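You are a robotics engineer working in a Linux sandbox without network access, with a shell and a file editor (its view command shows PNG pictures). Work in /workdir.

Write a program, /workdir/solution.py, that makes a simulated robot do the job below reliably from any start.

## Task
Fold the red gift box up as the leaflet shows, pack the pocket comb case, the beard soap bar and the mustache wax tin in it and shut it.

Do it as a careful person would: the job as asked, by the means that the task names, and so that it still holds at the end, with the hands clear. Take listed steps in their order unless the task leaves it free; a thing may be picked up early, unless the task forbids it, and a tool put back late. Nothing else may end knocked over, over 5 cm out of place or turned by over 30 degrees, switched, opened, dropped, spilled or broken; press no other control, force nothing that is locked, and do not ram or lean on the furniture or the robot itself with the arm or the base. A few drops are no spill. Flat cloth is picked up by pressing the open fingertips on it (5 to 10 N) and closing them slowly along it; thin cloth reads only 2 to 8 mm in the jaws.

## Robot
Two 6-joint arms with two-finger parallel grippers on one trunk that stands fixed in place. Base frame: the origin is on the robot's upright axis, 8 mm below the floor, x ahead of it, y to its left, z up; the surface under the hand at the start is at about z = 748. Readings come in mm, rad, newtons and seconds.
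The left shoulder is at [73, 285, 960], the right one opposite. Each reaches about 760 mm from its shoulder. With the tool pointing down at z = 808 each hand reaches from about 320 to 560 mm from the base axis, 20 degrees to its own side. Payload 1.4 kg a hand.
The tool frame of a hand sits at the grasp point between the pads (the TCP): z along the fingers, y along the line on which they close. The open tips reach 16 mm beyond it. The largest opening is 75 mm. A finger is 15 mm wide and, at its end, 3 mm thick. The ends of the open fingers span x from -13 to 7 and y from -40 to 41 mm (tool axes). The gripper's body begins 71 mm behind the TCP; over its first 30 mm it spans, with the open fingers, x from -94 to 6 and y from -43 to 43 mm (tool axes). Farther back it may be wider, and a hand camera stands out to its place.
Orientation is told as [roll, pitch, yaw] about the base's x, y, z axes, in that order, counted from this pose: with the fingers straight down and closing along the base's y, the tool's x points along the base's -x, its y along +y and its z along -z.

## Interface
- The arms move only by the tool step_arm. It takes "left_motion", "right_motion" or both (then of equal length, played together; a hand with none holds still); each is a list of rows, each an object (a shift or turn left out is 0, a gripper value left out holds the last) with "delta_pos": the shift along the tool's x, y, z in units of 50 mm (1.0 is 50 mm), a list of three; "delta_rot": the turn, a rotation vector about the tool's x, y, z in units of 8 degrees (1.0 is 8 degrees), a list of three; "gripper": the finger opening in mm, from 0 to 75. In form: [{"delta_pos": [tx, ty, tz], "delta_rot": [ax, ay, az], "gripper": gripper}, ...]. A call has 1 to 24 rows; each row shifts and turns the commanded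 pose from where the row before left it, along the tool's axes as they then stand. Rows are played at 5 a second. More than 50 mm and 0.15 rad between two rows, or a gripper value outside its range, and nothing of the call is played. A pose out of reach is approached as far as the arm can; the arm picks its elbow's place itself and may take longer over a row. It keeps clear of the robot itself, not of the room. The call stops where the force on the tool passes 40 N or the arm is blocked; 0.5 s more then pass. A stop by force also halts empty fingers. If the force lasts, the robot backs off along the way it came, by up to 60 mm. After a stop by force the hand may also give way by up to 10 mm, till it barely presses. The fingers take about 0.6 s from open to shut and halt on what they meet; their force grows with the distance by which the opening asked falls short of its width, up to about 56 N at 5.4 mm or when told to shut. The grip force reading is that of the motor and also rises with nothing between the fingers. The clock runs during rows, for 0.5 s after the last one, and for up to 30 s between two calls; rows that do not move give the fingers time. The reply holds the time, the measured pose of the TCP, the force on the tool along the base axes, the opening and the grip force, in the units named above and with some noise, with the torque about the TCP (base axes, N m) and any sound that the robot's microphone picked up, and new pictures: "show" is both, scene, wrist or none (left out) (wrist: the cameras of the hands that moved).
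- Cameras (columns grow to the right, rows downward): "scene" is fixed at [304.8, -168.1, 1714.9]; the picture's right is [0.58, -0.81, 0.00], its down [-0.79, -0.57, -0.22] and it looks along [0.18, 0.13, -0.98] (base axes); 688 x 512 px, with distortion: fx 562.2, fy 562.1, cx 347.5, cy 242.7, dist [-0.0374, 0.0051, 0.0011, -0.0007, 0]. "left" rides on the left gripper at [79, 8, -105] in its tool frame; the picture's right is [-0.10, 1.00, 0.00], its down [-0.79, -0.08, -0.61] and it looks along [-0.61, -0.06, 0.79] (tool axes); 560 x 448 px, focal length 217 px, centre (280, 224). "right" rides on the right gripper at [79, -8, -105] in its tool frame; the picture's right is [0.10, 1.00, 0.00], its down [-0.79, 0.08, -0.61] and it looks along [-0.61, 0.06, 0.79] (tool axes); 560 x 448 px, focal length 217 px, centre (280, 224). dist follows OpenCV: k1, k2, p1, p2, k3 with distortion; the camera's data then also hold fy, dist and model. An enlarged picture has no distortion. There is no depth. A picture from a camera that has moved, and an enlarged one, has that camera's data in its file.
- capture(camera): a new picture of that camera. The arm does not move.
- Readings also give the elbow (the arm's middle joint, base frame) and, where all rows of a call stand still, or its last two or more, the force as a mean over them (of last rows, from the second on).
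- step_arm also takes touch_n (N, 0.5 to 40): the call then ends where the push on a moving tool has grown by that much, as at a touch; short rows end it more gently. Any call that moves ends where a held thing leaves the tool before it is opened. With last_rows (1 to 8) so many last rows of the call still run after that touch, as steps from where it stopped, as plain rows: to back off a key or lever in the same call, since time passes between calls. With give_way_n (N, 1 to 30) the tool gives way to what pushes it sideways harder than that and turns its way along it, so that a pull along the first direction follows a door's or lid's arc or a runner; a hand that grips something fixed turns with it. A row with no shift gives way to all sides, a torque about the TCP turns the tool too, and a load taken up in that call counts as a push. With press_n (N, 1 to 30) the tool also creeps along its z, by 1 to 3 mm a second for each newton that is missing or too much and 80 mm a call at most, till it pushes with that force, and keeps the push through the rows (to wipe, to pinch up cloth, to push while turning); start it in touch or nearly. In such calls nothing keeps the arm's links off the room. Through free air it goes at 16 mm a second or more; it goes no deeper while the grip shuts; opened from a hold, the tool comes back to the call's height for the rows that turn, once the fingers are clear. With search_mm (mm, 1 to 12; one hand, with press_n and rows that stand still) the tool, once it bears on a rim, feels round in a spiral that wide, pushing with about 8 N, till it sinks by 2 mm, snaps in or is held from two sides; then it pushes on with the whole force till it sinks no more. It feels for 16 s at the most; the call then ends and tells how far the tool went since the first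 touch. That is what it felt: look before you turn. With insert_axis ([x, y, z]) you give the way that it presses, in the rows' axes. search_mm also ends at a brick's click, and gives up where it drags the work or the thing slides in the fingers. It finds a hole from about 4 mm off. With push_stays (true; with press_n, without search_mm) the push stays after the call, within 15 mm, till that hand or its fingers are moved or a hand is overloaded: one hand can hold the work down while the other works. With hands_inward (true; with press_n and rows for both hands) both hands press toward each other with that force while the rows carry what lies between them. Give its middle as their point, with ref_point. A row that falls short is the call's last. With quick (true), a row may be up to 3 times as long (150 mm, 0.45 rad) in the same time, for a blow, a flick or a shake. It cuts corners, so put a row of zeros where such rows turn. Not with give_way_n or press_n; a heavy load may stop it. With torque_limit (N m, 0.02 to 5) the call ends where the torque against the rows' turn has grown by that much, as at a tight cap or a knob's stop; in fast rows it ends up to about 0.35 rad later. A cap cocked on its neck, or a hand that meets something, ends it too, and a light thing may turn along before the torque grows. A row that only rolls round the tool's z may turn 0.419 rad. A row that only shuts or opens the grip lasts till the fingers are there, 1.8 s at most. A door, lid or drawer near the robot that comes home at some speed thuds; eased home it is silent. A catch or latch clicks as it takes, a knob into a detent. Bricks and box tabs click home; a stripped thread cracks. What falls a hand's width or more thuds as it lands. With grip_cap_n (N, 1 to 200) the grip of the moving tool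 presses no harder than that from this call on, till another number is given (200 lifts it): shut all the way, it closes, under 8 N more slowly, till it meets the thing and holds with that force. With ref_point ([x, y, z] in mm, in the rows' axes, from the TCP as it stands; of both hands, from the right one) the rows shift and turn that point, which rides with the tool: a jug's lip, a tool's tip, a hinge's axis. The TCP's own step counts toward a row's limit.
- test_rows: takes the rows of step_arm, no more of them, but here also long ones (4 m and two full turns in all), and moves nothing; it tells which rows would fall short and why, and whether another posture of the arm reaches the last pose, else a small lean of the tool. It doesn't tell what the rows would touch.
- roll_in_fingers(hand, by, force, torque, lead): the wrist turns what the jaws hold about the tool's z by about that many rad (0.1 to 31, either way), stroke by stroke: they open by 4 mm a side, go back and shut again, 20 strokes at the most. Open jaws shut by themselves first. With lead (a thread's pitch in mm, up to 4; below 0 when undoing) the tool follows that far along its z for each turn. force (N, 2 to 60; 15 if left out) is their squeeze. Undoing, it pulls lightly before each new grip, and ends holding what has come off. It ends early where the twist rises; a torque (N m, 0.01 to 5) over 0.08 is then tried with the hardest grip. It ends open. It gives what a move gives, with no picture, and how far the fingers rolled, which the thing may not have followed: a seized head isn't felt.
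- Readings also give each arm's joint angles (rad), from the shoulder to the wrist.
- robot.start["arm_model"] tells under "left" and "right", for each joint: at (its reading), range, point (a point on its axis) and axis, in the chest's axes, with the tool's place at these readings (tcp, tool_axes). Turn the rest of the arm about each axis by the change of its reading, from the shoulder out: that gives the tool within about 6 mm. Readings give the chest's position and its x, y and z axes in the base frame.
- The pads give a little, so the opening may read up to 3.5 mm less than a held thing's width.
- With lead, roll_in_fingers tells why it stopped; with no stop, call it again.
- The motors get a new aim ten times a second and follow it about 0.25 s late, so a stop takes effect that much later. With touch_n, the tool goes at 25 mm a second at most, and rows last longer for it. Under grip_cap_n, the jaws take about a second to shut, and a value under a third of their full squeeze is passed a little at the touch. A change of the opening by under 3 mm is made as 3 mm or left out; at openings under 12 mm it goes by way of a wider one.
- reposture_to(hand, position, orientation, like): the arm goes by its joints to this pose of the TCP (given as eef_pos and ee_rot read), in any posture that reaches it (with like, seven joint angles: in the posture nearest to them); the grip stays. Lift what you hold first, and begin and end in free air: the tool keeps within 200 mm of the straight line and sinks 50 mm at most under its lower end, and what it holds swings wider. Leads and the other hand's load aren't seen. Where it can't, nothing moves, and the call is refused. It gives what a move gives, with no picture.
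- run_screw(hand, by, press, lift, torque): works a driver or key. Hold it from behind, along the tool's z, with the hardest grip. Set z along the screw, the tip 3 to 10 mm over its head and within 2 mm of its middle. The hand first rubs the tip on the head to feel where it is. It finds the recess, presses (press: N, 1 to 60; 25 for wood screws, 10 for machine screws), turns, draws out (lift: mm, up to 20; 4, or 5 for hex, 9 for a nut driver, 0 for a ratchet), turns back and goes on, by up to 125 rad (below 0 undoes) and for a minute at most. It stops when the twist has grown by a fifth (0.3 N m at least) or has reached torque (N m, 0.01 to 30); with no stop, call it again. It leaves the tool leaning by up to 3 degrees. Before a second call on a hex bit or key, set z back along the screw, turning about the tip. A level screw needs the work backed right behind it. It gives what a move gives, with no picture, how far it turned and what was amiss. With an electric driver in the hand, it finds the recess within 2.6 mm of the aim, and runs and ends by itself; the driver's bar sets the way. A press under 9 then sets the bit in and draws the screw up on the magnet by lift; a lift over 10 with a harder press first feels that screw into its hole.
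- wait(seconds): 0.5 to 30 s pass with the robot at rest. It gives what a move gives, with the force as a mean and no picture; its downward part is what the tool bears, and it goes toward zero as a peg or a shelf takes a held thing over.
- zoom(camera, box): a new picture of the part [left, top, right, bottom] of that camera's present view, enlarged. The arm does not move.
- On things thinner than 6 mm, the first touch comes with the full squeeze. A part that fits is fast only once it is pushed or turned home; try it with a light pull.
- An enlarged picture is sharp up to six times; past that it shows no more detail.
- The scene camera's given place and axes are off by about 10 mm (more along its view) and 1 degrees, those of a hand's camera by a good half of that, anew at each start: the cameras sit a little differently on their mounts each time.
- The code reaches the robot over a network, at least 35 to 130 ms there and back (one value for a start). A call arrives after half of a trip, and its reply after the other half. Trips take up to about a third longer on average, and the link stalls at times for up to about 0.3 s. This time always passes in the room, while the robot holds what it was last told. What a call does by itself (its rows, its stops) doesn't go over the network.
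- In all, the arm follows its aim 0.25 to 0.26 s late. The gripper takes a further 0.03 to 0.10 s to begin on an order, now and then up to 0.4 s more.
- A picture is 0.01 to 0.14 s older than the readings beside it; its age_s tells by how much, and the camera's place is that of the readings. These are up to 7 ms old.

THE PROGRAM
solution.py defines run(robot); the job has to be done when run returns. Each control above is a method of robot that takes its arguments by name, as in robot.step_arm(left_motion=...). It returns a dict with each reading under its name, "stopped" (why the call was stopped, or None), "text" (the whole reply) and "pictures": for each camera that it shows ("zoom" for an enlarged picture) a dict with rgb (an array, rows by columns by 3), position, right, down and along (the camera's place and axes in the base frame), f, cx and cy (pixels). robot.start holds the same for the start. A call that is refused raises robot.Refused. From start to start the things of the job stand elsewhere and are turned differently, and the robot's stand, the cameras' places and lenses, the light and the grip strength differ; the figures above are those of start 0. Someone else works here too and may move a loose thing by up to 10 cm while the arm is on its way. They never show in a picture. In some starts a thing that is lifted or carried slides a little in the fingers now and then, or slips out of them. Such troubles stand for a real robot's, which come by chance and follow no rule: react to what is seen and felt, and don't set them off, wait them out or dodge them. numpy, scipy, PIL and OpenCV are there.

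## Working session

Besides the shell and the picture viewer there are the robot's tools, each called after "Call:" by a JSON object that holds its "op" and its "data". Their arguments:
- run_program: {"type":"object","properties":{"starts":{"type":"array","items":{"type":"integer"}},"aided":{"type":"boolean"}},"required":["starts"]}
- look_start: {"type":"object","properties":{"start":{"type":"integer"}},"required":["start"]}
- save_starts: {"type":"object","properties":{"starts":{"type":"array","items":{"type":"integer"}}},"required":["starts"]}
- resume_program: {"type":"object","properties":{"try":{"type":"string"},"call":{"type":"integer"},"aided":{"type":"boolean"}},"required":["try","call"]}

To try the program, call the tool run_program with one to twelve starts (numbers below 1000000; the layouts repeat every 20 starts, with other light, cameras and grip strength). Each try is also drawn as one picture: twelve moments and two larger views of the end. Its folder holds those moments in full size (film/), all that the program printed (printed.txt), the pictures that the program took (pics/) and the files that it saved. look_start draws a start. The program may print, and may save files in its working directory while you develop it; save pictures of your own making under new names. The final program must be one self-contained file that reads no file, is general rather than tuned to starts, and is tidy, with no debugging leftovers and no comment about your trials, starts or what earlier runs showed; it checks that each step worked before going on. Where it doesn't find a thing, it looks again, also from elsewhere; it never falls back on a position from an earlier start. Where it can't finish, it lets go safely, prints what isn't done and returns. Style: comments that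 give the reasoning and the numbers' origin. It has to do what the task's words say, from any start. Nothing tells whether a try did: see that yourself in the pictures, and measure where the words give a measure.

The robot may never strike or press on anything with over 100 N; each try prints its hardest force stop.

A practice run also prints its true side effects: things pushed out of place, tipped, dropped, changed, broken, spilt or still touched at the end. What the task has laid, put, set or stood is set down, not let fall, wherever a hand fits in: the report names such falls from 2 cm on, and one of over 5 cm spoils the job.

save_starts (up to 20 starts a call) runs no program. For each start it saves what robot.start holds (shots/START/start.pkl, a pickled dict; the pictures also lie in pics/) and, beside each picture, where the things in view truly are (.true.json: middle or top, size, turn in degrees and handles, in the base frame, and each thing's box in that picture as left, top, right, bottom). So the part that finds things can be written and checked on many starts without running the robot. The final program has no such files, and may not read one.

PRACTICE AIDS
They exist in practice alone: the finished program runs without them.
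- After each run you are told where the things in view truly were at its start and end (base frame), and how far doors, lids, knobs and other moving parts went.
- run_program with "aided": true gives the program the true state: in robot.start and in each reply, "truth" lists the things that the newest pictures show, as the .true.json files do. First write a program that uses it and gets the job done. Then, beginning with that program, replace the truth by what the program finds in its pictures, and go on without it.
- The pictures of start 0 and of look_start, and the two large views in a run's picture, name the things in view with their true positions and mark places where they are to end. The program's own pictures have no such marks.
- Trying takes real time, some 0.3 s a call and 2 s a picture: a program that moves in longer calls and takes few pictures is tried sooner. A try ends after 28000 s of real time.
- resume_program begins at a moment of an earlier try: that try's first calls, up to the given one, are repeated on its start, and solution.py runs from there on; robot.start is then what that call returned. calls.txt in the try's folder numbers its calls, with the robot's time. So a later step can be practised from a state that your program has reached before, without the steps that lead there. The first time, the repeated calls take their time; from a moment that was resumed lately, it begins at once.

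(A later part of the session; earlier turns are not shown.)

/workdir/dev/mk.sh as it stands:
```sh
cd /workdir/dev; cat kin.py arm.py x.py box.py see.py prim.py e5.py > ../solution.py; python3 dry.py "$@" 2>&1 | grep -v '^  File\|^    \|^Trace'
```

```bash
cd /workdir/src && ls && cat mk.sh && wc -l *.py && cat p1_base.py p2_arm.py
```

```text
dev.py
dry.py
ed.py
lv.py
mk.sh
p1_base.py
p2_arm.py
p3_box.py
p4a_see.py
p4b_measure.py
p4c_things.py
p5_bench.py
p6_fold.py
p7_pack.py
p8_job.py
sim.py
t.py
tm.py
tt.py
x.py
# sh mk.sh [python lines appended]  -> dev build;  FINAL=1 sh mk.sh -> final build
cd /workdir/src; cat p[0-9]*.py > ../solution.py
[ -n "$FINAL" ] || { cat dev.py >> ../solution.py; echo "$*" >> ../solution.py; }
python3 -m py_compile ../solution.py
   108 dev.py
    52 dry.py
     4 ed.py
    21 lv.py
   124 p1_base.py
   242 p2_arm.py
   144 p3_box.py
   236 p4a_see.py
   155 p4b_measure.py
    69 p4c_things.py
   182 p5_bench.py
   389 p6_fold.py
   212 p7_pack.py
   159 p8_job.py
    68 sim.py
    20 t.py
    29 tm.py
    14 tt.py
    31 x.py
  2259 total
"""Fold the red mailer box from its flat blank, pack three things in it and shut it.

The order is the leaflet's: long walls up, ears in, side walls up and rolled over the ears,
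then (with the things inside) the lid's wings and tuck flap, and the lid.

Three facts shape the method:
 * Card springs back, so every crease is bent well past its final angle and held there.
 * The box is light and slides at under 1 N, so one hand holds it while the other folds.
 * The arms are soft and misread their own pose, so they are first calibrated against the
   blank, and forces are made by aiming beyond the contact by what the joints will give.

After each step the hands draw back, the fold angles are measured in three cameras, and the
step is repeated if it fell short.  Units are mm, degrees and newtons; joint angles are in rad.
"""
import re
from collections import namedtuple
from functools import lru_cache

import cv2
import numpy as np
from numpy.linalg import inv, norm
from scipy.optimize import least_squares
from scipy.spatial import ConvexHull, cKDTree
from scipy.spatial.transform import Rotation

HANDS = ('left', 'right')
OTHER = {'left': 'right', 'right': 'left'}


class Trouble(Exception):
    """A step did not go as planned and may be tried again."""


class Failure(Exception):
    """The job cannot be finished."""


# ---------------------------------------------------------------------------- geometry

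def rotv(vector):
    """Rotation matrix of a rotation vector (rad)."""
    return cv2.Rodrigues(np.array(vector, float))[0]


def logr(R):
    """Rotation vector (rad) of a rotation matrix."""
    sine = np.array([R[2, 1] - R[1, 2], R[0, 2] - R[2, 0], R[1, 0] - R[0, 1]]) / 2
    cosine = (np.trace(R) - 1) / 2
    if cosine < -.99:
        return Rotation.from_matrix(R).as_rotvec()
    return sine / np.sinc(np.arctan2(norm(sine), cosine) / np.pi)


def rx(angle):
    return rotv([np.radians(angle), 0, 0])


def ry(angle):
    return rotv([0, np.radians(angle), 0])


def rz(angle):
    return rotv([0, 0, np.radians(angle)])


def cos_sin(angle):
    return np.cos(np.radians(angle)), np.sin(np.radians(angle))


def unit(v):
    return v / (norm(v, axis=-1, keepdims=True) + 1e-9)


def pose(R=np.eye(3), p=(0, 0, 0)):
    T = np.eye(4)
    T[:3, :3], T[:3, 3] = R, p
    return T


def shift(x, y, z):
    return pose(p=(x, y, z))


def level(x, y, z, yaw):
    return pose(rz(yaw), (x, y, z))


def yaw_of(T):
    return np.degrees(np.arctan2(T[1, 0], T[0, 0]))


def apply(T, points):
    return np.asarray(points, float) @ T[:3, :3].T + T[:3, 3]


def nudge(T, step):
    """T moved along and turned about its own axes by step = (3 x mm, 3 x degrees)."""
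    return T @ pose(rotv(np.radians(step[3:])), step[:3])


def apart(A, B):
    """Distance (mm) and angle (rad) between two poses."""
    return norm(B[:3, 3] - A[:3, 3]), norm(logr(A[:3, :3].T @ B[:3, :3]))


def alike(A, B, distance, angle):
    return np.less(apart(A, B), (distance, angle)).all()


def between(A, B, part):
    turn = logr(A[:3, :3].T @ B[:3, :3])
    return pose(A[:3, :3] @ rotv(part * turn), A[:3, 3] + part * (B[:3, 3] - A[:3, 3]))


def within(outline, point):
    """How far a point lies inside an outline; below 0 outside it."""
    return cv2.pointPolygonTest(np.float32(outline), (float(point[0]), float(point[1])), True)


def nearest_rotation(M):
    u, _, vt = np.linalg.svd(M)
    return u @ vt


# ---------------------------------------------------------------------------- the arms

DOWN = np.diag([-1., 1., -1.])      # the tool's axes at zero roll, pitch and yaw
TIP = shift(-1, 0, 15.5)            # from the TCP to the middle of the fingertips
MOTORS = [0, 1, 3, 4, 5, 6]         # the third of the seven joint readings is always zero

# What kind of joints these are, from the shoulder to the wrist.
STIFFNESS = np.array([80, 80, 80, 10, 10, 10.])         # of the servos, N m / rad
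LAG = np.radians([.2, .8, .6, .42, .4, .38])            # friction: a motor stops short by this
SAG = np.radians([0, .05, .14, .4, .45, 0])             # bending behind the motor, per N m
HANG = np.radians([0, 0, 0, .1, .12, .15])              # slack taken up by gravity
PLAY = np.radians([.18, .06, .04, .04, .04, .02])       # slack taken up by the last motion
MASSES = (1.47, .98, .47, .4, .6)                       # kg: upper arm to gripper

Waypoint = namedtuple('Waypoint', 'q force jaws')       # joints, push on the world, opening


def read_pose(reply, hand):
    R = Rotation.from_euler('xyz', reply[hand + '_ee_rot']).as_matrix()
    return pose(R @ DOWN, reply[hand + '_eef_pos'])


class Chain:
    """The nominal kinematics of one arm, by which the robot reads and commands its tool."""

    def __init__(self, model, chest):
        self.home = np.array(model['at'])[MOTORS]
        self.limits = np.array(model['range'])[MOTORS]
        self.points = np.array(model['point'])[MOTORS] + chest
        self.axes = unit(np.array(model['axis'])[MOTORS])
        self.tool = pose(nearest_rotation(np.transpose(model['tool_axes'])), model['tcp'] + chest)

    def frames(self, q):
        """The tool's pose, its Jacobian and a point on each joint's axis."""
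        R, p, axes, points = np.eye(3), np.zeros(3), [], []
        for axis, point, angle in zip(self.axes, self.points, q - self.home):
            axes.append(R @ axis)
            points.append(R @ point + p)
            R = R @ rotv(axis * angle)
            p = points[-1] - R @ point
        T, axes, points = pose(R, p) @ self.tool, np.array(axes), np.array(points)
        return T, np.vstack([np.cross(axes, T[:3, 3] - points).T, axes.T]), points

    def forward(self, q):
        return self.frames(q)[0]

    def inverse(self, T, q, limits=None):
        """Joint angles near q that give the pose T.  At a joint's limit, the place is kept before the turn."""
        low, high = (self.limits if limits is None else limits).T
        weight = np.array([6, 6, 6, 200, 200, 200.])
        for _ in range(60):
            now, J, _ = self.frames(q)
            miss = weight * np.r_[T[:3, 3] - now[:3, 3], logr(T[:3, :3] @ now[:3, :3].T)]
            J = J * weight[:, None]
            step = np.linalg.solve(J.T @ J + 100 * np.eye(6), J.T @ miss)
            J[:, np.where(step < 0, q <= low, q >= high)] = 0
            step = np.linalg.solve(J.T @ J + 100 * np.eye(6), J.T @ miss)
            if norm(step) < 2e-5:
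                break
            q = np.clip(q + step * min(1, .4 / np.abs(step).max()), low, high)
        return q


class Arm:
    """One arm as it really is: where its fingertips are, and what to command to put them there."""

    def __init__(self, hand, start):
        self.hand = hand
        self.chain = Chain(start['arm_model'][hand], np.round(start['chest position']))
        self.offsets, self.base = np.zeros(6), np.eye(4)    # errors that the calibration finds
        self.mount = self.nominal_mount = None              # the hand camera, seen from the tip
        self.way = np.zeros(6)                              # the way each joint last moved, -1..1
        # Command minus reading, per joint, as a linear function of traits(); learnt in free air.
        self.lead = np.c_[np.zeros((6, 2)), LAG]
        self.lead_cov = np.tile(np.diag(np.radians([.5, .05, .12]) ** 2), (6, 1, 1))
        self.read(start)
        self.first_load = self.gravity(self.q)
        self.rest()

    def read(self, reply):
        self.reading = read_pose(reply, self.hand)
        # The pose is read more finely than the joints, so the joints are taken from it.
        self.q = self.chain.inverse(self.reading, np.array(reply[self.hand + '_joint angles'])[MOTORS])
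        self.width = reply[self.hand + '_gripper_width']

    def rest(self):
        """Take the measured state for the commanded one, as the robot does after a stop."""
        self.command, self.sent_jaws = self.reading, self.width
        self.goal = Waypoint(self.q, np.zeros(3), float(np.clip(self.width, 0, 75)))

    def gravity(self, q):
        T, J, points = self.chain.frames(q)
        centres = np.vstack([(points[1:5] + points[2:6]) / 2, apply(T, (-40, 0, -90))])
        torque = np.zeros(6)
        for n, (centre, mass) in enumerate(zip(centres, MASSES), 2):
            lever = centre - points[:n]
            torque[:n] += 9.81e-3 * mass * (J[4, :n] * lever[:, 0] - J[3, :n] * lever[:, 1])
        return torque

    def flex(self, q):
        load = self.gravity(q)
        return SAG * load + HANG * np.tanh(load / .05) - PLAY * self.way

    def traits(self, q):
        return np.c_[np.ones(6), (self.gravity(q) - self.first_load) * [1, 1, 1, 8, 8, 0], self.way]

    def learn(self, before):
        """Kalman update of self.lead for the joints that have just moved freely."""
        traits = self.traits(self.q)
        surprise = self.chain.inverse(self.command, self.q) - self.q - (traits * self.lead).sum(1)
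        for j, (f, cov) in enumerate(zip(traits, self.lead_cov)):
            if abs(self.q[j] - before[j]) > .012 and .9 < abs(self.way[j]) < 1.1:
                cov[0, 0] += np.radians(.05) ** 2
                gain = cov @ f / (f @ cov @ f + np.radians(.2) ** 2)
                self.lead[j] += gain * surprise[j]
                cov -= np.outer(gain, f @ cov)

    def tip(self, q=None):
        """True pose of the fingertips at the joint readings q (the present ones by default)."""
        q = self.q if q is None else q
        return self.base @ self.chain.forward(q + self.offsets + self.flex(q)) @ TIP

    def error(self):
        return (self.tip() - self.tip(self.goal.q))[:3, 3]

    def solve(self, T, near=None):
        """Joint readings at which the fingertips truly have the pose T."""
        near = self.chain.home * [1, 1, 1, 1, 1, 0] if near is None else near
        limits = self.chain.limits + self.offsets[:, None] + [.03, -.03]
        tool = inv(self.base) @ T @ inv(TIP)
        q = self.chain.inverse(tool, near + self.offsets, limits)
        if not alike(self.chain.forward(q), tool, 1.5, .1):
            raise Trouble(f'the {self.hand} hand cannot reach {np.round(T[:3, 3])}')
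        return q - self.offsets - self.flex(q - self.offsets)

    def line(self, targets, step, turn):
        """Waypoints along straight lines through the (pose, force, jaws) targets."""
        path, (q, force, jaws), A = [], self.goal, self.tip(self.goal.q)
        for B, end_force, end_jaws in targets:
            end_jaws = jaws if end_jaws is None else end_jaws
            length, angle = apart(A, B)
            count = int(np.ceil(max(1, length / step, angle / turn, norm(end_force - force) / 3.01)))
            for part in np.arange(1, count + 1) / count:
                q = self.solve(between(A, B, part), q)
                path.append(Waypoint(q, force + part * (end_force - force), jaws + part * (end_jaws - jaws)))
            A, force, jaws = B, end_force, end_jaws
        return path

    def arc(self, T, jaws):
        """Waypoints to the pose T that are straight in the joints, for large turns in free air."""
        end, count = self.solve(T), 1
        while True:
            joints = np.linspace(self.goal.q, end, count + 1)
            poses = [self.chain.forward(q) for q in joints]
            if all(alike(A, B, 38, .115) for A, B in zip(poses, poses[1:])):
                return [Waypoint(q, np.zeros(3), self.goal.jaws if jaws is None else jaws) for q in joints[1:]]
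            count += 1 + count // 3

    def row(self, point, last):
        """The step_arm row that leads to a waypoint.  The joints are springs, so a force is made
        by commanding each of them past its place by the torque it needs over its stiffness."""
        change = point.q - self.goal.q
        self.way = self.way + (np.sign(change) - self.way) * np.minimum(1, np.abs(change) / .004)
        self.goal = point
        T, J, _ = self.chain.frames(point.q + self.offsets)
        force = self.base[:3, :3].T @ point.force
        give = J.T @ np.r_[force, np.cross(TIP[2, 3] * T[:3, 2], force)] / 1000 / STIFFNESS
        T = self.chain.forward(point.q + (self.traits(point.q) * self.lead).sum(1) + give)
        length, angle = apart(self.command, T)
        T = between(self.command, T, 1 / max(1, length / 49, angle / .147))     # a row's limits
        delta, self.command = inv(self.command) @ T, T
        row = {'delta_pos': (delta[:3, 3] / 50).tolist(),
               'delta_rot': (logr(delta[:3, :3]) / np.radians(8)).tolist()}
        # The gripper does not make changes of under 3 mm well, so small ones are saved up.
        if abs(point.jaws - self.sent_jaws) >= 3 or (last and point.jaws != self.sent_jaws):
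            self.sent_jaws = point.jaws
            row['gripper'] = float(np.clip(point.jaws, 0, 75))
        return row


class Rig:
    """Both arms: plays waypoints on the robot and deals with its stops."""

    def __init__(self, robot):
        self.robot = robot
        self.arms = {hand: Arm(hand, robot.start) for hand in HANDS}
        self.clicks = 0             # tabs heard clicking home
        self.carrying = False

    def call(self, control, **arguments):
        try:
            reply = getattr(self.robot, control)(**arguments)
        except self.robot.Refused as refusal:
            raise Failure(f'the robot refused a call: {refusal}') from None
        for arm in self.arms.values():
            if arm.hand + '_eef_pos' in reply:
                arm.read(reply)
        self.clicks += ''.join(re.findall(r'heard:.*', reply.get('text', ''))).count('click')
        return reply

    def wait(self, seconds):
        self.call('wait', seconds=seconds)

    def play(self, paths, **options):
        """Play waypoints for one or both hands together; the shorter path waits at its end."""
        paths = {hand: path or [self.arms[hand].goal] for hand, path in paths.items()}
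        done, total = 0, max(map(len, paths.values()))
        while done < total:
            numbers = range(done, min(total, done + 24))
            rows = {hand + '_motion': [self.arms[hand].row(path[min(n, len(path) - 1)], n >= len(path) - 1)
                                       for n in numbers] for hand, path in paths.items()}
            reply = self.call('step_arm', **rows, **options)
            stop = reply['stopped']
            if stop and 'held thing' in stop and not self.carrying:
                # A flap sliding out from between the fingers ends the call too; that is harmless.
                for hand, arm in self.arms.items():
                    arm.command, arm.sent_jaws = arm.reading, arm.width
                    paths.setdefault(hand, [arm.goal])
                row = re.search(r'in row (\d+)', reply['text'])
                done += int(row[1]) if row else len(numbers)
                total = max(total, done + 1)
            elif stop or 'out of reach' in reply['text']:
                for hand in HANDS if stop else paths:
                    self.arms[hand].rest()
                raise Trouble(stop or 'a pose was out of reach')
            else:
                done += len(numbers)
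        return reply

    def settle(self, hands):
        """Creep up to within 1 mm of the goal by leaning on the joints that friction holds back."""
        for _ in range(4):
            hands = [hand for hand in hands if norm(self.arms[hand].error()) > 1]
            if not hands:
                return
            for arm in map(self.arms.get, hands):
                short = arm.goal.q - arm.q
                way = np.where(arm.way * np.sign(short) > .5, arm.way + .7 * short / arm.lead[:, 2], .8 * np.sign(short))
                arm.way = np.where(np.abs(short) < np.radians([.1, .15, .15, .2, .2, .4]), arm.way, np.clip(way, -3, 3))
            self.play({hand: [] for hand in hands})
```

```bash
cd /workdir/src && cat p3_box.py p5_bench.py
```

```text
# ---------------------------------------------------------------------------- the box
# Box frame: origin under the middle of the base, u to the right, v toward the lid, z up.
# The die cut is measured from enlarged pictures of the flat blank; the card is 2 mm thick.
# Only the right half is given.  A fold angle is 0 when flat and 90 in the finished box.

def symmetric(half):
    return half + [(-u, v) for u, v in half[::-1]]


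Panel = namedtuple('Panel', 'parent hinge axis outline')
EAR = [(86, 58), (133.5, 58), (137.4, 62), (137.4, 96.3), (112.5, 110.3), (86, 112)]
WING = [(86.6, 116.8), (95.9, 120.9), (104.2, 127.1), (113, 136.6), (121.5, 148.5), (129.5, 162.1),
        (129.5, 201), (80, 218.6)]
TUCK = [(75.7, 223.7), (75.7, 253.5), (74.1, 261.9), (69.2, 269.2), (62.2, 273.9), (53.8, 275.6)]
PANELS = {
    'base': Panel(None, None, None, symmetric([(88.3, -56), (88.3, 56)])),
    'front': Panel('base', (0, -56), (-1, 0), symmetric([(3, -103), (7.6, -105.8), (10.8, -113.4),
                                                         (86, -113.4), (86, -56)])),
    'back': Panel('base', (0, 56), (1, 0), symmetric([(86, 56), (86, 114.3)])),
    'lid': Panel('back', (0, 114.3), (1, 0), symmetric([(80, 114.3), (80, 223.7)])),
    'tuck': Panel('lid', (0, 223.7), (1, 0), symmetric(TUCK)),
    'front_ear': Panel('front', (86, 0), (0, -1), [(u, -v) for u, v in EAR[::-1]]),
    'back_ear': Panel('back', (86, 0), (0, -1), EAR),
    'outer': Panel('base', (88.3, 0), (0, -1), [(88.3, -56.7), (146.4, -56.7), (146.4, 56.7), (88.3, 56.7)]),
    'top': Panel('outer', (146.4, 0), (0, -1), [(146.4, -53.7), (151, -53.5), (151, 53.5), (146.4, 53.7)]),
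    'inner': Panel('top', (151, 0), (0, -1), [(151, -53.5), (206.8, -50.7), (206.8, 50.7), (151, 53.5)]),
    'wing': Panel('lid', (80, 0), (0, -1), [(80, 116)] + WING),
}
MIDDLE = ('base', 'front', 'back', 'lid', 'tuck')       # the other panels come in pairs
OUTLINE = np.array(symmetric(
    [(10.8, -113.4), (86, -113.4)] + PANELS['front_ear'].outline[:-1]
    + [(133.5, -56.7), (146.4, -56.7), (146.4, -53.7), (206.8, -50.7), (206.8, 50.7), (146.4, 53.7),
       (146.4, 56.7), (133.5, 56.7)] + EAR[1:] + WING + [(80, 223.7)] + TUCK))


def crease(side, name):
    """The key under which the fold angle of a panel on that side is kept."""
    return name if name in MIDDLE else f'{side} {name}'


@lru_cache(256)
def hinge(name, angle):
    R, pivot = rotv(np.array([*PANELS[name].axis, 0]) * np.radians(angle)), np.array([*PANELS[name].hinge, 1.])
    return pose(R, pivot - R @ pivot)


def panel(name, **angles):
    """The pose that takes points of a right-hand panel from the flat blank to the folded box."""
    parent = PANELS[name].parent
    return panel(parent, **angles) @ hinge(name, angles.get(name, 0)) if parent else np.eye(4)


SHEETS = [(side, name) for name in PANELS for side in HANDS if side == 'right' or name not in MIDDLE]
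CREASES = [crease(*sheet) for sheet in SHEETS[1:]]
CORNERS = [np.array([(u, v, 1) for u, v in PANELS[name].outline]) for _, name in SHEETS]


def sheet_poses(folds):
    """The poses of all panels, left and right, for these fold angles."""
    angles = {side: {name: folds.get(crease(side, name), 0) for name in PANELS} for side in HANDS}
    return np.array([MIRROR[side] @ panel(name, **angles[side]) for side, name in SHEETS])


def sprung_back(angle):
    """What this card keeps of a bend that was held for six seconds or more."""
    return min(angle - 13.5, .65 * angle - 5)


# ---------------------------------------------------------------------------- hand poses
# Every motion is written for the right hand on the right side of the box, in the box frame.
# The left hand makes the mirror image of it.

Aim = namedtuple('Aim', 'pose force jaws')
MIRROR = {'left': np.diag([-1., 1, 1, 1]), 'right': np.eye(4)}
SWAP_FINGERS = {'left': np.diag([1., -1, 1, 1]), 'right': np.eye(4)}


def facing(camera, lean=0, toward=None):
    """Fingers down with the camera at that azimuth (0 outward, 270 toward the robot); then the
    hand leans over toward an azimuth, by default the camera's."""
    c, s = cos_sin(camera if toward is None else toward)
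    return rotv(np.radians(lean) * np.array([-s, c, 0])) @ rz(camera + 180) @ DOWN


def abreast(lean, rock=0, yaw=0):
    """Jaws closing along u; the hand rocks toward the robot and then leans outward."""
    return rz(yaw) @ ry(lean) @ rx(rock) @ facing(270)


def aim(point, R, force=(0, 0, 0), jaws=None, spot=(0, 0, 0)):
    """Put a spot of the hand (tool axes, from between the fingertips) on a point."""
    return Aim(pose(R, np.subtract(point, R @ spot)), np.array(force, float), jaws)


def beside(target, u=0, v=0, z=0):
    """The same aim some way off, pressing on nothing."""
    return Aim(shift(u, v, z) @ target.pose, np.zeros(3), target.jaws)


def finger_points():
    """Points on one shut finger.  It is a wedge, straight on the camera's side (x = 7)."""
    depth, back, thickness = [0, 30, 57, 73], [-6, -33, -57, -90], [3, 10, 21, 29]
    return np.array([(x, y, -d) for d in range(0, 74, 3) for y in (d / 24, np.interp(d, depth, thickness))
                     for x in np.linspace(np.interp(d, depth, back), 7, 12)])


FINGER = finger_points()
FINGERS = np.vstack([FINGER, FINGER * (1, -1, 1)])


def against(name, angles, point, R, gap=0, push=0, fingers=FINGERS):
    """Shut fingers on the outside of a folded panel, their tip over a point of the blank.
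    With a gap they hover that far off; without one they may push."""
    T, outline = panel(name, **angles), np.float32(PANELS[name].outline)
    local = fingers @ (T[:3, :3].T @ R).T + (*point, 0)
    depth = max(z for u, v, z in local.tolist() if cv2.pointPolygonTest(outline, (u, v), False) >= 0)
    return aim(apply(T, (*point, -depth - gap)), R, T[:3, 2] * push * (gap == 0), 0)


# ---------------------------------------------------------------------------- the things
# berth: the pose in which a thing first touches the base, in its hand's half of the box frame.
# The comb case ends along the front wall, the soap and the tin side by side behind it; that
# leaves room for the lid's flaps.  leans: how the hand may lean when it grips, the best first.

Thing = namedtuple('Thing', 'hand colour size round leans berth')
THINGS = {
    'comb case': Thing('right', 'tan', (105, 34, 16), False, (10, 0, 20, 30, 40),
                       aim((8, -12, 2), rx(10), spot=(0, -17, 0)).pose),
    'soap bar': Thing('right', 'green', (72, 46, 19), False, (10, 0, 20, 30),
                      aim((28, 2, 2), rx(19), spot=(0, -23, 0)).pose),
    'wax tin': Thing('left', 'black', (51, 51, 18), True, (37,),
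                     aim((15, 17, 2), ry(-13) @ rz(270), spot=(0, -25, 0)).pose),
}


def thing_outline(name):
    """Points round the foot of a thing, in its own frame."""
    thing = THINGS[name]
    ring = np.array([(*cos_sin(angle), 0) for angle in np.arange(0, 360, 22.5)])
    if not thing.round:
        ring /= np.abs(ring).max(1, keepdims=True)
    return ring * thing.size / 2


# ---------------------------------------------------------------------------- moving and looking

class Bench(Rig):
    """The robot at its table: motions in the box's frame, and what the cameras tell of the box."""

    # (fingertip, facing) for the calibration: four high views, then the postures used in folding.
    SURVEY = [((150, 0, 150), (270, 8, 0)), ((140, 20, 140), (330, 15)), ((150, -30, 140), (225, 15, 320)),
              ((140, 30, 130), (20, 20, 0)), ((150, 80, 75), (270, 22, 290)), ((110, 60, 75), (270, 60, 352)),
              ((120, 30, 70), (245, 60, 335)), ((90, 20, 65), (300, 45, 330)), ((90, -60, 60), (0, 25, 350)),
              ((90, 30, 60), (0, 45, 330)), ((170, 0, 60), (0, 42)), ((120, 30, 60), (0, 32, 300)),
              ((120, 20, 60), (270, 36, 290)), ((190, 10, 60), (270, 8, 320))]
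    # From here a hand camera sees the whole box past the fingers, and the scene camera sees it too.
    LOOKOUT = aim((265, -70, 175), facing(345, 50), jaws=0)

    def __init__(self, robot):
        super().__init__(robot)
        self.cameras = robot.start['pictures']
        self.scene = self.cameras['scene']
        self.scene_fix = np.eye(4)      # corrects the given pose of the scene camera
        self.box = level(385, 0, 740, -90)      # nominal, until the blank has been found
        self.folds = {crease(side, name): 0. for side in HANDS for name in PANELS if name != 'base'}
        self.leaflet = self.table = None
        self.folding = False            # from then on the box stays square before the robot
        self.way_out = {}               # of the hand that holds the box

    def world(self, hand, target, frame=None):
        frame = (self.box if frame is None else frame) @ MIRROR[hand]
        return Aim(frame @ target.pose @ SWAP_FINGERS[hand], frame[:3, :3] @ target.force, target.jaws)

    def own(self, hand, T, jaws=None):
        """A pose of the fingertips in the base frame, as an aim of that hand."""
        return Aim(inv(self.box @ MIRROR[hand]) @ T @ SWAP_FINGERS[hand], np.zeros(3), jaws)

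    def here(self, hand):
        arm = self.arms[hand]
        return self.own(hand, arm.tip(arm.goal.q))

    def go(self, hand, *aims, other=(), step=25, turn=.12, exact=False, **options):
        """Move along straight lines, at step mm and turn rad a row; the other hand may move too.
        exact is for motions that end in free air, where the hand can be made to arrive."""
        plans = {hand: aims, OTHER[hand]: other} if other else {hand: aims}
        before = {h: self.arms[h].q for h in plans}
        self.play({h: self.arms[h].line([self.world(h, a) for a in plans[h]], step, turn) for h in plans}, **options)
        if exact:
            free = [h for h in plans if not self.arms[h].goal.force.any()]
            for h in free:
                self.arms[h].learn(before[h])
            self.settle(free)

    def swing(self, targets, frame=None, **options):
        self.play({hand: self.arms[hand].arc(self.world(hand, target, frame).pose, target.jaws)
                   for hand, target in targets.items()}, **options)

    @staticmethod
    def gate(target):
        """Beside the box and above the things, where the hand has room to turn."""
        u, v, z = target.pose[:3, 3]
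        return beside(target, max(225 - u, 15), min(0, 20 - v / 2), max(105 - z, 10))

    def enter(self, hand, target):
        self.swing({hand: self.gate(target)})
        self.go(hand, beside(target))

    def leave(self, hand):
        here = self.here(hand)
        path = [here] + self.way_out.pop(hand, [])
        self.go(hand, *path, self.gate(path[-1]))

    def withdraw(self):
        """Both hands to the lookouts.  The holder goes last, or a bent flap would fling the box away."""
        nominal = level(385, 0, self.box[2, 3], -90)
        for hand in sorted(HANDS, key=lambda h: h in self.way_out):
            u, _, z = self.here(hand).pose[:3, 3]
            if self.folding and (u < 220 or z < 100):
                self.leave(hand)
            elif z < 70:
                self.go(hand, beside(self.here(hand), z=75 - z))
        self.swing(dict.fromkeys(HANDS, self.LOOKOUT), nominal, grip_cap_n=200)

    def park(self):
        """Both hands high up beside their shoulders, out of the scene camera's view of the table."""
        self.swing(dict.fromkeys(HANDS, aim((470, 0, 0), facing(270), jaws=0)), level(215, 0, 985, -90))

    def scene_view(self, point=None, radius=None):
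        """An enlarged picture by the scene camera round a point, or of all that it sees."""
        height, width = self.scene['rgb'].shape[:2]
        window = [0, 0, width, height]
        if point is not None:
            window = self.window(self.scene, self.scene_fix @ camera_pose(self.scene), point, radius)
        picture = self.call('zoom', camera='scene', box=window)['pictures']['zoom']
        return View(picture, self.scene_fix @ camera_pose(picture))

    def hand_view(self, hand, point, radius):
        arm = self.arms[hand]
        window = self.window(self.cameras[hand], arm.tip() @ arm.mount, point, radius)
        picture = self.call('zoom', camera=hand, box=window)['pictures']['zoom']
        fix = arm.tip() @ arm.mount @ inv(arm.reading @ TIP @ arm.nominal_mount)
        return View(picture, fix @ camera_pose(picture))

    @staticmethod
    def window(picture, T, point, radius):
        size = np.array(picture['rgb'].shape[1::-1])
        x, y, z = apply(inv(T), point)
        z = max(z, 1)
        half = size * min(.5, picture['f'] * radius / z / size[1])
        centre = np.clip(picture['f'] * np.array([x, y]) / z + (picture['cx'], picture['cy']), half, size - half)
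        return [int(n) for n in (*(centre - half), *(centre + half))]

    def find_blank(self):
        """Locate the flat blank.  It lies level, which corrects the scene camera's tilt as well."""
        for _ in range(3):
            guess = spot_blank(self.scene_view(), self.box[2, 3])
            if guess is not None:
                view = self.scene_view(apply(guess, (0, 60, 0)), 265)
                camera = view.T
                if locate_camera(view, guess) is not None:
                    return camera @ inv(view.T) @ guess
            self.withdraw()
            self.park()
        raise Failure('the flat box cannot be found')

    def calibrate(self):
        self.park()
        for attempt in range(3):
            seen = self.find_blank()
            self.box = level(*seen[:3, 3], yaw_of(seen))
            self.scene_fix = self.box @ inv(seen) @ self.scene_fix
            frame = level(360, .6 * apply(self.box, (0, 50, 0))[1] + 20 * attempt, self.box[2, 3], -90)
            fits = [Calibration(arm, self.box) for arm in self.arms.values()]
            for number, (point, posture) in enumerate(self.SURVEY):
                before = {hand: arm.q for hand, arm in self.arms.items()}
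                self.swing(dict.fromkeys(HANDS, aim(point, facing(*posture), jaws=75)), frame)
                for hand, arm in self.arms.items():
                    arm.learn(before[hand])
                pictures = self.play(dict.fromkeys(HANDS, []), show='wrist')['pictures']
                for fit in fits:
                    fit.add(pictures[fit.arm.hand])
                    if number == 3:     # a first estimate, before the hands go low
                        fit.rough([40, 40, 30, 30, 20, 20, 14, 10, 7, 5, 3, 2, 2])
            for fit in fits:
                fit.rough([10, 7, 5, 3, 2, 2])
            agreed = all([fit.fine() for fit in fits])
            self.park()
            if agreed and apart(self.find_blank(), self.box)[0] < 8:    # nobody has moved the blank
                break
        else:
            raise Failure('the arms cannot be calibrated')
        # So far all is in the scene camera's frame; the shoulders know better where the robot is.
        centring = shift(*np.mean([a.chain.points[0] - apply(a.base, a.chain.points[0]) for a in self.arms.values()], 0))
        self.box, self.scene_fix = centring @ self.box, centring @ self.scene_fix
        for arm in self.arms.values():
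            arm.base = centring @ arm.base
        view = self.scene_view()
        self.leaflet, self.table = find_leaflet(view, self.box), find_table(view, self.box)

    def inspect(self, expected):
        """Measure the box's pose and folds from the lookouts; expected holds the folds that should have changed."""
        for radius in 240, 340:
            middle = apply(self.box, (0, 60 if expected.get('back', self.folds['back']) < 60 else 0, 40))
            views = [self.scene_view(middle, radius)] + [self.hand_view(h, middle + (0, 0, 40), radius) for h in HANDS]
            self.box, self.folds, self.share = Measurement(views, self.box).fit(self.folds, expected)
            if self.share > .55:
                return
        raise Failure('the box cannot be made out any more')

    def find(self, name):
        """Where a thing lies now, by the scene camera or else by a hand camera from several places."""
        z = self.box[2, 3]
        self.park()
        for guess in spot_thing(self.scene_view(), name, z):
            if (place := fit_thing(self.scene_view(guess[:3, 3], 110), name, guess)) is not None:
                return place
        for hand in sorted(HANDS, key=lambda h: h != THINGS[name].hand):
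            for u, v, camera in (400, 0, 270), (280, 0, 350), (300, 120, 290), (130, 0, 270):
                self.swing({hand: aim((u, v, 245), facing(camera), jaws=75)}, level(290, 0, z, -90))
                for guess in spot_thing(self.hand_view(hand, self.box[:3, 3], np.inf), name, z):
                    if (place := fit_thing(self.hand_view(hand, guess[:3, 3], 130), name, guess)) is not None:
                        return place
            self.park()
        raise Failure(f'the {name} cannot be found')
```

```bash
cd /workdir/src && cat p6_fold.py
```

```text
# ---------------------------------------------------------------------------- folding

class Folder(Bench):
    """The single folds.  Each begins with both hands clear; `hand` folds and the other one holds."""

    def angle(self, hand, name):
        return self.folds[crease(hand, name)]

    def hold_flat(self, hand, point, R, force, jaws=0, clear=(0, 0, 28)):
        """Press card that lies on the table.  The hand lands gently before it bears down."""
        spot = aim((*point, 3), R, jaws=jaws)
        self.enter(hand, beside(spot, *clear))
        self.way_out[hand] = [beside(spot, *clear)]
        self.go(hand, beside(spot, z=25), beside(spot, z=7), step=12, exact=True)
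        self.bear_down(hand, spot, force)
        return spot._replace(force=np.array([0., 0, -force]))

    def hold_side(self, hand, force):
        """Two spread fingertips on the flat side flap keep the box from turning."""
        self.hold_flat(hand, (178, 0), facing(0, 35), force, 70, clear=(20, -8, 30))

    def hold_middle(self, hand):
        return self.hold_flat(hand, (28, 0), facing(0, 42), 20, 52)

    def hold_base(self, hand):
        return self.hold_flat(hand, (36, -7), facing(9, 28, 342), 12, clear=(26, -7, 72))

    def hold_wall(self, hand, force, v=-10, u=70, rock=20):
        """Lay the shut fingers across the top of a finished side wall."""
        spot = aim((u, v, 60), abreast(72, rock), jaws=0)
        if self.here(hand).pose[0, 3] > 200:
            self.enter(hand, beside(spot, 40, 0, 30))
        self.go(hand, beside(spot, 40, 0, 30), beside(spot, z=8), exact=True)
        self.way_out[hand] = [beside(spot, 60, -15 - v / 2, 14)]
        self.bear_down(hand, spot, force)

    def hold_any_side(self, hand):
        if self.angle(hand, 'outer') > 60:
            self.hold_wall(hand, 10)
        else:
            self.hold_side(hand, 12)

    def bear_down(self, hand, spot, force):
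        self.go(hand, *[spot._replace(force=np.array([0, 0, -3.]))] * 3, step=3)
        if self.arms[hand].error()[2] < -7:
            raise Trouble('the holding hand has missed the box')
        self.go(hand, spot._replace(force=np.array([0., 0, -force])))

    def pop(self, hand, holder, edge, radius, rock, strokes):
        """Lift a flap off the table.  Nothing gets under flat card, so a pad is pushed against its
        cut edge and carries it up by friction, on an arc about the crease.  The very tip soon loses
        the edge, but leaves it a few millimetres up, where the next stroke has a lasting hold.
        Each stroke is (push, angles on the arc, seconds held)."""
        def pad(out, up, push=0, down=0):
            return aim((edge[0] + out, edge[1], up), abreast(6, rock, -4), (-push, 0, -down), 50, (6, -25, 0))

        def brace(push):    # the holder leans against the push, so that its soft joints stay put
            return holder._replace(force=holder.force - (.7 * push, 0, 0))

        self.enter(hand, pad(8, 40))
        for push, angles, seconds in strokes:
            self.go(hand, pad(4, 6), step=15, exact=True)
            # Land 3 mm outside the edge and slide in; the table's friction takes 2.4 N of the push.
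            self.go(hand, pad(3, 0, 0, 1), pad(3, 0, 0, 2.5), *[pad(3, 0, 0, 4)] * 2, *[pad(0, 0, 6.4, 4)] * 2,
                    pad(0, 0, push, 4), other=[holder] * 7 + [brace(4)] * 3 + [brace(push)], step=2)
            arc = [cos_sin(angle) for angle in angles]
            self.go(hand, *[pad(radius * (c - 1), radius * s, push * c, .8 * push * s) for c, s in arc], step=11)
            self.wait(seconds)
            c, s = arc[-1]
            self.go(hand, pad(radius * (c - 1), .8 * radius * s), pad(10, .7 * radius * s), pad(10, 25), other=[holder])
        self.go(hand, beside(pad(12, 60), 15))

    def pop_ear(self, hand, wall):
        """A long wall is too stiff to be lifted by friction, so its ear is bent up to serve as a handle."""
        strokes = [(5, (10, 20, 40), 3), (4, (20, 40, 60), 6)]
        self.pop(hand, self.hold_middle(OTHER[hand]), (137.4, {'back': 76, 'front': -84}[wall]), 51.4, 11,
                 strokes[int(self.angle(hand, wall + '_ear') > 12):])

    def raise_wall(self, hand, wall):
        """Swing a long wall up by that handle, far enough for a finger to get behind it."""
        self.hold_middle(OTHER[hand])
        ear, away = wall + '_ear', {'back': 1, 'front': -1}[wall]
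        start, bent, top = max(0, self.angle(hand, wall)), max(35, self.angle(hand, ear)), 84
        force = {'back': 5.5, 'front': 3}[wall]     # the back wall carries the lid

        def grip(angle, ear_angle=60, out=28, jaws=None, lift=0):
            # The hand turns only half as far as the wall; the ear pivots between the pads.
            on_ear = aim((86 + out, away * 94, 1), abreast(90, 0, away * angle / 2), spot=(0, 0, -12)).pose
            return Aim(panel(ear, **{wall: angle, ear: ear_angle}) @ on_ear, lift * hinge(wall, angle)[:3, 2], jaws)

        self.enter(hand, grip(start, bent, 82, 26))
        self.go(hand, grip(start, bent, 68), exact=True)
        self.go(hand, grip(start, bent + 12, 34, 20), step=8, exact=True)
        self.go(hand, *[grip(start, bent + 12, jaws=0)] * 9, grip_cap_n=12)
        self.go(hand, grip(start), *[grip(angle, lift=force) for angle in np.linspace(start, top, 9)], step=8)
        self.wait(8)
        self.go(hand, grip(74), grip(64), *[grip(64, jaws=24)] * 3, grip(64, out=82), step=10)

    def flatten_ear(self, hand, wall):
        """Undo the handle, or it would prop the wall up.  Close to the wall's crease, which is as easily undone."""
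        self.hold_side(OTHER[hand], 12)
        ear, away = wall + '_ear', {'back': 1, 'front': -1}[wall]
        start = self.angle(hand, ear) + 15

        def finger(angle):
            T = panel(ear, **{wall: self.angle(hand, wall), ear: angle})
            return aim(apply(T, (124, away * 76, 4)), facing(0, 15, 0), jaws=0, spot=(3, 0, 0))

        self.enter(hand, beside(finger(start), z=50))
        self.go(hand, finger(start), step=12, exact=True)
        self.go(hand, *map(finger, np.linspace(start, -4, 6)), step=5)
        self.wait(4)
        self.go(hand, finger(20), beside(finger(20), z=50))

    def stand_back(self, hand):
        """From behind, push the back wall right over until its ears bear on the side flaps."""
        self.hold_side(OTHER[hand], 16)
        start = min(self.angle(hand, 'back'), 70)

        def finger(angle, push=0, rock=0):
            c, s = cos_sin(angle)
            radius = np.interp(angle, (50, 125), (55, 48))      # below the lid, or its crease would give
            R = abreast(np.interp(angle, (28, 40, 60, 100, 150), (66, 72, 70, 55, 40)), rock)
            return aim((68, 56 + radius * c + 4 * s, radius * s - 4 * c), R, (0, -push * s, push * c), 0, (3, 0, 0))

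        self.enter(hand, beside(finger(start), 100, 8, -3))
        self.go(hand, beside(finger(start), 0, 8, -3))
        self.go(hand, *[finger(a, np.interp(a, (60, 100, 138, 156), (1, 1.5, 2, 7)))
                        for a in np.linspace(start, 156, 15)], step=12)
        self.wait(10)
        back = [finger(a, rock=np.interp(a, (80, 130), (-14, 0))) for a in (145, 130, 115, 100, 85)]
        self.go(hand, *back, beside(back[-1], 85), aim((230, 45, 110), abreast(60, 10)), step=15)

    def stand_front(self, hand):
        self.hold_side(OTHER[hand], 22)
        start, flip = min(self.angle(hand, 'front'), 70), np.diag([1., -1, 1])
        R = rz(270) @ flip @ abreast(15, 32) @ flip

        def finger(angle, push=0, gap=0):
            (c, s), (c_low, s_low) = cos_sin(angle), cos_sin(max(angle, 70))
            # The tip hangs 12 mm past the wall's edge.
            point = (62, -56 - 57.4 * c + 12 * c_low - 4 * s_low - gap, 57.4 * s - 12 * s_low - 4 * c_low)
            return aim(point, R, (0, push * s, push * c), 0)

        self.enter(hand, beside(finger(start, gap=22), z=38))
        self.go(hand, finger(start, gap=22), finger(start, gap=10), step=15, exact=True)
        self.go(hand, *[finger(a, np.interp(a, (138, 156), (2.5, 7))) for a in np.linspace(start + 2, 156, 13)], step=8)
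        self.wait(10)
        self.go(hand, *map(finger, (140, 125, 110, 95, 80)), aim((80, -90, 100), R), step=10)

    def fold_back_ear(self, hand):
        """One stroke, low on the ear and near its end, so that the wall is not levered open."""
        self.hold_side(OTHER[hand], 15)
        start, top = min(self.angle(hand, 'back_ear') - 5, 40), 158
        postures = np.array([(265, 55, 355), (258, 56, 346), (244, 58, 333), (220, 58, 315)])

        def finger(angle, gap=0, push=1, farthest=None):
            part = np.clip((farthest or angle) / top, 0, 1)
            R = facing(*[np.interp(angle, (-22, 40, 95, top), column) for column in postures.T])
            return against('back_ear', dict(back=92, back_ear=angle), (125 + 5 * part, 68 - 3 * part), R, gap, push)

        self.enter(hand, beside(finger(start, 9), 45, 0, 20))
        self.go(hand, beside(finger(start, 9), 30), finger(start, 9), step=12, exact=True)
        self.go(hand, *map(finger, np.linspace(start, 90, 7)[1:]), step=10)
        self.go(hand, *map(finger, np.linspace(90, top, 5)[1:]), step=10)
        self.wait(7)
        rest = sprung_back(top)
        off = finger(rest, 12, 0, top)
        self.go(hand, *[finger(top + part * (rest - top), 2 * part, 0, top) for part in (.25, .5, .75, 1)],
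                off, beside(off, 60, 0, 20), step=10)

    def fold_front_ear(self, hand):
        """Shut fingers start the ear; then they open, and the second one backs the wall meanwhile."""
        self.hold_side(OTHER[hand], 15)
        start, top = min(self.angle(hand, 'front_ear') - 5, 40), 156

        def touch(angle, R, gap, push):
            return against('front_ear', dict(front=92, front_ear=angle), (np.interp(angle, (0, top), (126, 129)), -68),
                           R, gap, push * np.interp(angle, (100, 140), (1, .3)), FINGER * (1, -1, 1))

        def shut(angle, gap=0):
            R = facing(np.interp(angle, (40, 95), (349, 354)), 45, np.interp(angle, (-22, 95), (330, 340)))
            return touch(angle, R, gap, 1)

        def spread(angle, gap=0):
            camera = np.interp(angle, (40, 90), (352, 360))
            one = touch(angle, facing(camera, 44, camera + np.interp(angle, (100, 125), (0, 3))), gap, 1)
            to_wall = one.pose[1, 3] + 57 + np.interp(angle, (100, 130), (5, 0))
            jaws = 50 if angle < 100 else min(50, to_wall)
            return Aim(one.pose @ shift(0, jaws / 2, 0), one.force, jaws)

        self.enter(hand, beside(shut(start, 9), 45, 0, 25))
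        self.go(hand, beside(shut(start, 9), 30, 0, 3), shut(start, 9), step=12, exact=True)
        self.go(hand, *map(shut, np.linspace(start, 95, 7)[1:]), step=10)
        self.go(hand, shut(75, 3), shut(55, 3), shut(42, 8), *[spread(42, 8)] * 3, step=10)
        self.go(hand, *map(spread, (60, 80, 100)), step=10)
        self.go(hand, *map(spread, np.linspace(100, top, 7)[1:]), step=4)
        self.wait(7)
        rest = sprung_back(top)
        off = spread(rest, 12)
        self.go(hand, *[spread(top + part * (rest - top), 2 * part) for part in (.25, .5, .75, 1)],
                off, beside(off, 60, 0, 20), step=6)

    def pop_side(self, hand):
        strokes = [(6, (10, 20, 40), 3), (4, (20, 40, 60, 80), 7)]
        self.pop(hand, self.hold_base(OTHER[hand]), (206.8, -15), 58, 32, strokes[int(self.side_lift(hand) > 12):])

    def side_lift(self, hand):
        return sum(self.angle(hand, name) for name in ('outer', 'top', 'inner'))

    def raise_side(self, hand):
        """The back of the inner finger pushes the raised end inward until the outer wall stands."""
        self.hold_base(OTHER[hand])
        jaws = 70

        def finger(outer, top, inner, push=0, gap=0):
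            T, total = panel('inner', outer=outer, top=top, inner=inner), outer + top + inner
            if total < 80:      # on the cut edge, 12 mm above the tip; later the tip on the face
                point, spot = apply(T, (206.8, -5, 0)), (0, jaws / 2 + 5, -12)
            else:
                point, spot = apply(T, (195, -5, -2)), (0, jaws / 2 + 1.5, -1)
            return aim(point + (gap, 0, 0), abreast(np.interp(total, (32, 100, 140), (8, 25, 35)), 33),
                       push * T[:3, 2], jaws, spot)

        self.enter(hand, beside(finger(0, 8, 24, gap=20), z=25))
        self.go(hand, finger(0, 8, 24, gap=10), step=12, exact=True)
        shapes = [(0, 8, 24), (0, 12, 33), (0, 15, 45)] + [(outer, 18, 52) for outer in (8, 20, 35, 50, 65, 78, 87)]
        self.go(hand, *[finger(*shape, push=1.5) for shape in shapes], step=8)
        self.wait(6)
        self.go(hand, finger(75, 14, 42), finger(60, 10, 32), finger(50, 8, 28, gap=8), finger(45, 8, 28, gap=25), step=10)

    def crease_ridge(self, hand):
        """The side wall has two creases 5 mm apart.  The stiffer one gives only when the ridge is
        pressed hard from above, and without it the tabs cannot reach their slots."""
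        self.hold_any_side(OTHER[hand])

        def finger(outer, top, inner, inward=0, down=0, gap=0):
            point = apply(panel('inner', outer=outer, top=top, inner=inner), (175, -10, -1))
            return aim(point + (gap, 0, 0), abreast(76, 10), (-inward, 0, -down), 0, (3, -2, 0))

        self.enter(hand, finger(46, 8, 33, gap=25))
        self.go(hand, finger(46, 8, 33, gap=10), exact=True)
        self.go(hand, *[finger(outer, 8, 33, .6) for outer in (46, 60, 70, 80, 88)], step=6)
        self.go(hand, finger(90, 15, 50, 1.5, 1.5), finger(90, 20, 70, 1.5, 3), step=4)
        for force in (10, 15, 20, 25):
            if self.arms[hand].error()[2] < -18:
                raise Trouble('the finger has slipped off the ridge')
            self.go(hand, *[finger(90, 20, 70, 3, force)] * 2, step=4)
        self.wait(6)
        self.go(hand, finger(90, 20, 70, 1, 2), *[finger(outer, 20, 40) for outer in (88, 70, 50)],
                finger(50, 20, 30, gap=20), step=6)

    def roll_side(self, hand):
        """Pinch the inner wall down over the ears, then draw it down until its tabs click home."""
        self.hold_any_side(OTHER[hand])

        def rear(outer, gap=0):
            point = apply(panel('outer', outer=outer), (122.3, -5, 0)) + (gap, 0, 0)
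            return aim(point, abreast(np.interp(outer, (50, 90), (55, 40)), 33), (-(gap == 0), 0, 0), 66, (4, -33, 0))

        def pinch(top, inner, down_inside, up_outside):
            a = apply(panel('inner', outer=89, top=top, inner=inner), (151 + down_inside, -5, 0))
            b = apply(panel('outer', outer=89), (88.3 + up_outside, -5, 0))
            R = abreast(np.degrees(np.arctan2(a[2] - b[2], b[0] - a[0])), 33)
            return aim((a + b) / 2, R, (-1, 0, -.7), min(75, norm(b - a)), (4, 0, 0))

        def astride(z, lean, width, jaws=None, down=0):
            return aim((89.5, -5, z), abreast(lean, 33), (0, 0, -down), width if jaws is None else jaws, (0, -width / 2, 0))

        self.enter(hand, beside(rear(48, 35), z=25))
        self.go(hand, rear(48, 10), step=15, exact=True)
        self.go(hand, *map(rear, (50, 60, 70, 80, 89)), step=6)
        for shape in (55, 40, 40, 34), (68, 48, 40, 32), (80, 56, 40, 28), (86, 62, 42, 22):
            self.go(hand, *[pinch(*shape)] * 3, step=3, turn=.05)
        self.go(hand, astride(19, 0, 30), astride(18, -4, 25), step=3, turn=.05)
        for width in (20, 15, 10):      # the tabs scrape over the base here, so the grip is capped
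            self.go(hand, *[astride(18, -4, width)] * 3, step=2, turn=.05, grip_cap_n=18)
        self.go(hand, *[astride(18, -4, 6, 0)] * 4, *[astride(18, 0, 6, 0)] * 2)
        self.go(hand, *[astride(18, 0, 6, 0)] * 5, grip_cap_n=3)
        for z in (11, 6):
            self.go(hand, *[astride(z, 0, 6, 0, 7)] * 4, step=.7)
        self.go(hand, astride(12, 0, 6, 0), *[astride(12, 0, 6, 20)] * 4)
        self.go(hand, astride(85, 0, 6, 20), grip_cap_n=200)
        self.hold_wall(hand, 15)        # a press on the ridge seats tabs that have not clicked yet

    def fold_wing(self, hand):
        """The other hand steadies the upright lid by the tuck flap, which is still flat."""
        holder, start, top = OTHER[hand], min(self.angle(hand, 'wing'), 45), 158
        lid = dict(back=90, lid=0)

        def steady(u, z, jaws=None, down=0):
            return aim((u, 55, z), facing(0, 24), (0, 0, -down), jaws)

        def finger(angle, gap=0):
            R = facing(np.interp(angle, (0, 155), (360, 348)), 50, np.interp(angle, (0, 155), (362, 330)))
            return against('wing', dict(lid, wing=angle), (119, 188), R, gap, 1)

        self.swing({holder: steady(150, 215, 50), hand: beside(finger(start, 15), 70, 0, 20)})
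        self.go(holder, steady(70, 205), steady(10, 203), other=[finger(start, 12)], exact=True)
        self.way_out[holder] = [steady(10, 203, 40)] * 3 + [steady(70, 205), steady(150, 215)]
        self.go(holder, *[steady(10, 203, 0)] * 5, steady(10, 203, 0, 4))
        for angles in np.linspace(start, 50, 3), (70, 95), (115, 135, top):
            self.go(hand, *map(finger, angles), step=8)
        self.wait(7)
        rest = sprung_back(top)
        self.go(hand, *[finger(top + part * (rest - top), 2 * part) for part in (.25, .5, .75, 1)], finger(rest, 15), step=8)

    def fold_tuck(self, hand):
        """A push would bend the lid instead, so the nearly shut jaws twist the flap like a wrench.
        Once it is bent over, a finger can press it on from above."""
        self.hold_wall(OTHER[hand], 10, v=-30)
        top = 132

        def wrench(angle, up=10, jaws=4, lid=0):
            R = abreast(90, 0, np.interp(angle, (20, 80), (65, 90)))
            return Aim(panel('tuck', back=90, lid=lid, tuck=angle - lid) @ pose(R, (0, 223.7 + up, 1)), np.zeros(3), jaws)

        def finger(angle, gap=0, down=2, farthest=None):
            R = rx(np.interp(farthest or angle, (60, 150), (5, 20))) @ facing(0, 25)
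            return against('tuck', dict(back=90, tuck=angle), (0, 264.7), R, gap)._replace(force=np.array([0., 0, -down]))

        if self.angle(hand, 'tuck') < 40:
            self.swing({hand: beside(wrench(0, 75, 40), 140, -30)})
            self.go(hand, wrench(0, 68, 40), wrench(0, 10, 40), exact=True)
            self.go(hand, *[wrench(0)] * 3, *[wrench(a, lid=-a / 9) for a in (15, 30, 45, 60, 75, 86)])
            self.wait(7)
            self.go(hand, wrench(70, lid=-4), wrench(58), wrench(58, jaws=30), wrench(58, 75, 30),
                    beside(wrench(58, 75, 0), 0, 10, 25))
        else:
            self.enter(hand, finger(55, 25, 0))
        self.go(hand, finger(55, 25, 0), finger(55, 10, 0), exact=True)
        for angles in (55, 70, 85), (100, 115, top):
            self.go(hand, *map(finger, angles), step=8)
        self.wait(8)
        rest = sprung_back(top)
        self.go(hand, *[finger(a, 0, 0, top) for a in np.linspace(top, rest, 5)[1:]], finger(rest, 25, 0, top), step=8)

    @staticmethod
    def on_lid(angle, gap=0, forward=0, down=0):
        R = rx(np.interp(angle, (0, 45, 90), (-6, 0, 5))) @ facing(0, np.interp(angle, (0, 60), (45, 30)))
        return against('lid', dict(back=90, lid=angle), (-5, 202), R, gap)._replace(force=np.array([0., -forward, -down]))

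    def lower_lid(self, hand):
        """Bring the lid down until the tuck flap nearly meets the front wall; it springs back half way."""
        start = min(self.angle(hand, 'lid'), 30)
        self.hold_wall(OTHER[hand], 14, v=-42, u=73, rock=18)
        self.enter(hand, beside(self.on_lid(start, 8), z=50))
        self.go(hand, self.on_lid(start, 8), exact=True)
        self.go(hand, *[self.on_lid(a, 0, 2, 1) for a in np.linspace(start, 38, 4)], self.on_lid(50, 0, 1, 1), step=8)
        self.wait(4)
        self.leave(OTHER[hand])     # from here on the push is downward and holds the box itself
        self.go(hand, *[self.on_lid(a, down=1) for a in (65, 75, 83)], step=8)
        self.wait(8)
        self.go(hand, *map(self.on_lid, (70, 60, 50)), self.on_lid(50, 30), step=8)

    def tuck_in(self, hand):
        """The flap's end passes inside the front wall only while it is bent by more than 103 degrees.
        One hand stands behind the box; the other pinches flap and lid and leads both down."""
        lid, tuck, steerer = self.angle(hand, 'lid'), self.angle(hand, 'tuck'), OTHER[hand]

        def stop(gap, z=20, push=0):
            return aim((-8, 67 + gap, z), rx(-10) @ facing(0, 36), (0, -push, 0), 0)

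        def pinch(lid, tuck, gap=0, along=32):
            a = apply(panel('tuck', back=90, lid=lid, tuck=tuck), (5, 223.7 + along, -gap))
            b = apply(panel('lid', back=90, lid=lid), (5, 193.7, -gap))
            R = rx(np.degrees(np.arctan2(b[2] - a[2], b[1] - a[1]))) @ facing(0, 38)
            return aim((a + b) / 2, R, (0, 0, 0) if gap else (0, 1, -.5), min(75, norm(b - a)))

        over = pinch(lid, tuck, 14)
        self.enter(hand, stop(12, 110))
        self.go(hand, stop(8, 40), stop(4), step=15, exact=True)
        self.enter(steerer, beside(over, 40, 0, 40))
        self.go(steerer, over, exact=True)
        self.go(hand, stop(0), step=3)
        for shapes in [(lid, tuck), (52, 85)], [(54, 100), (55, 112)], [(62, 113)], [(68, 112)], [(73, 106, 0, 29)]:
            self.go(steerer, *[pinch(*shape) for shape in shapes], other=[stop(0, push=1)], step=3, turn=.05)
        off = pinch(73, 100, 3, 29)
        self.go(steerer, off, off._replace(jaws=60), other=[stop(0, push=1), stop(0)], step=4)
        self.go(steerer, beside(off, 0, -15, 40)._replace(jaws=60), other=[stop(10), stop(15, 108)])

    def press_lid(self, hand):
        self.enter(hand, self.on_lid(70, 25))
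        self.go(hand, self.on_lid(72, 4), exact=True)
        self.go(hand, *[self.on_lid(a, down=force) for a, force in ((75, 1), (80, 2), (85, 3), (90, 3), (90, 6))], step=3)
        self.wait(8)
        self.go(hand, self.on_lid(90), self.on_lid(90, 60), step=8)
```

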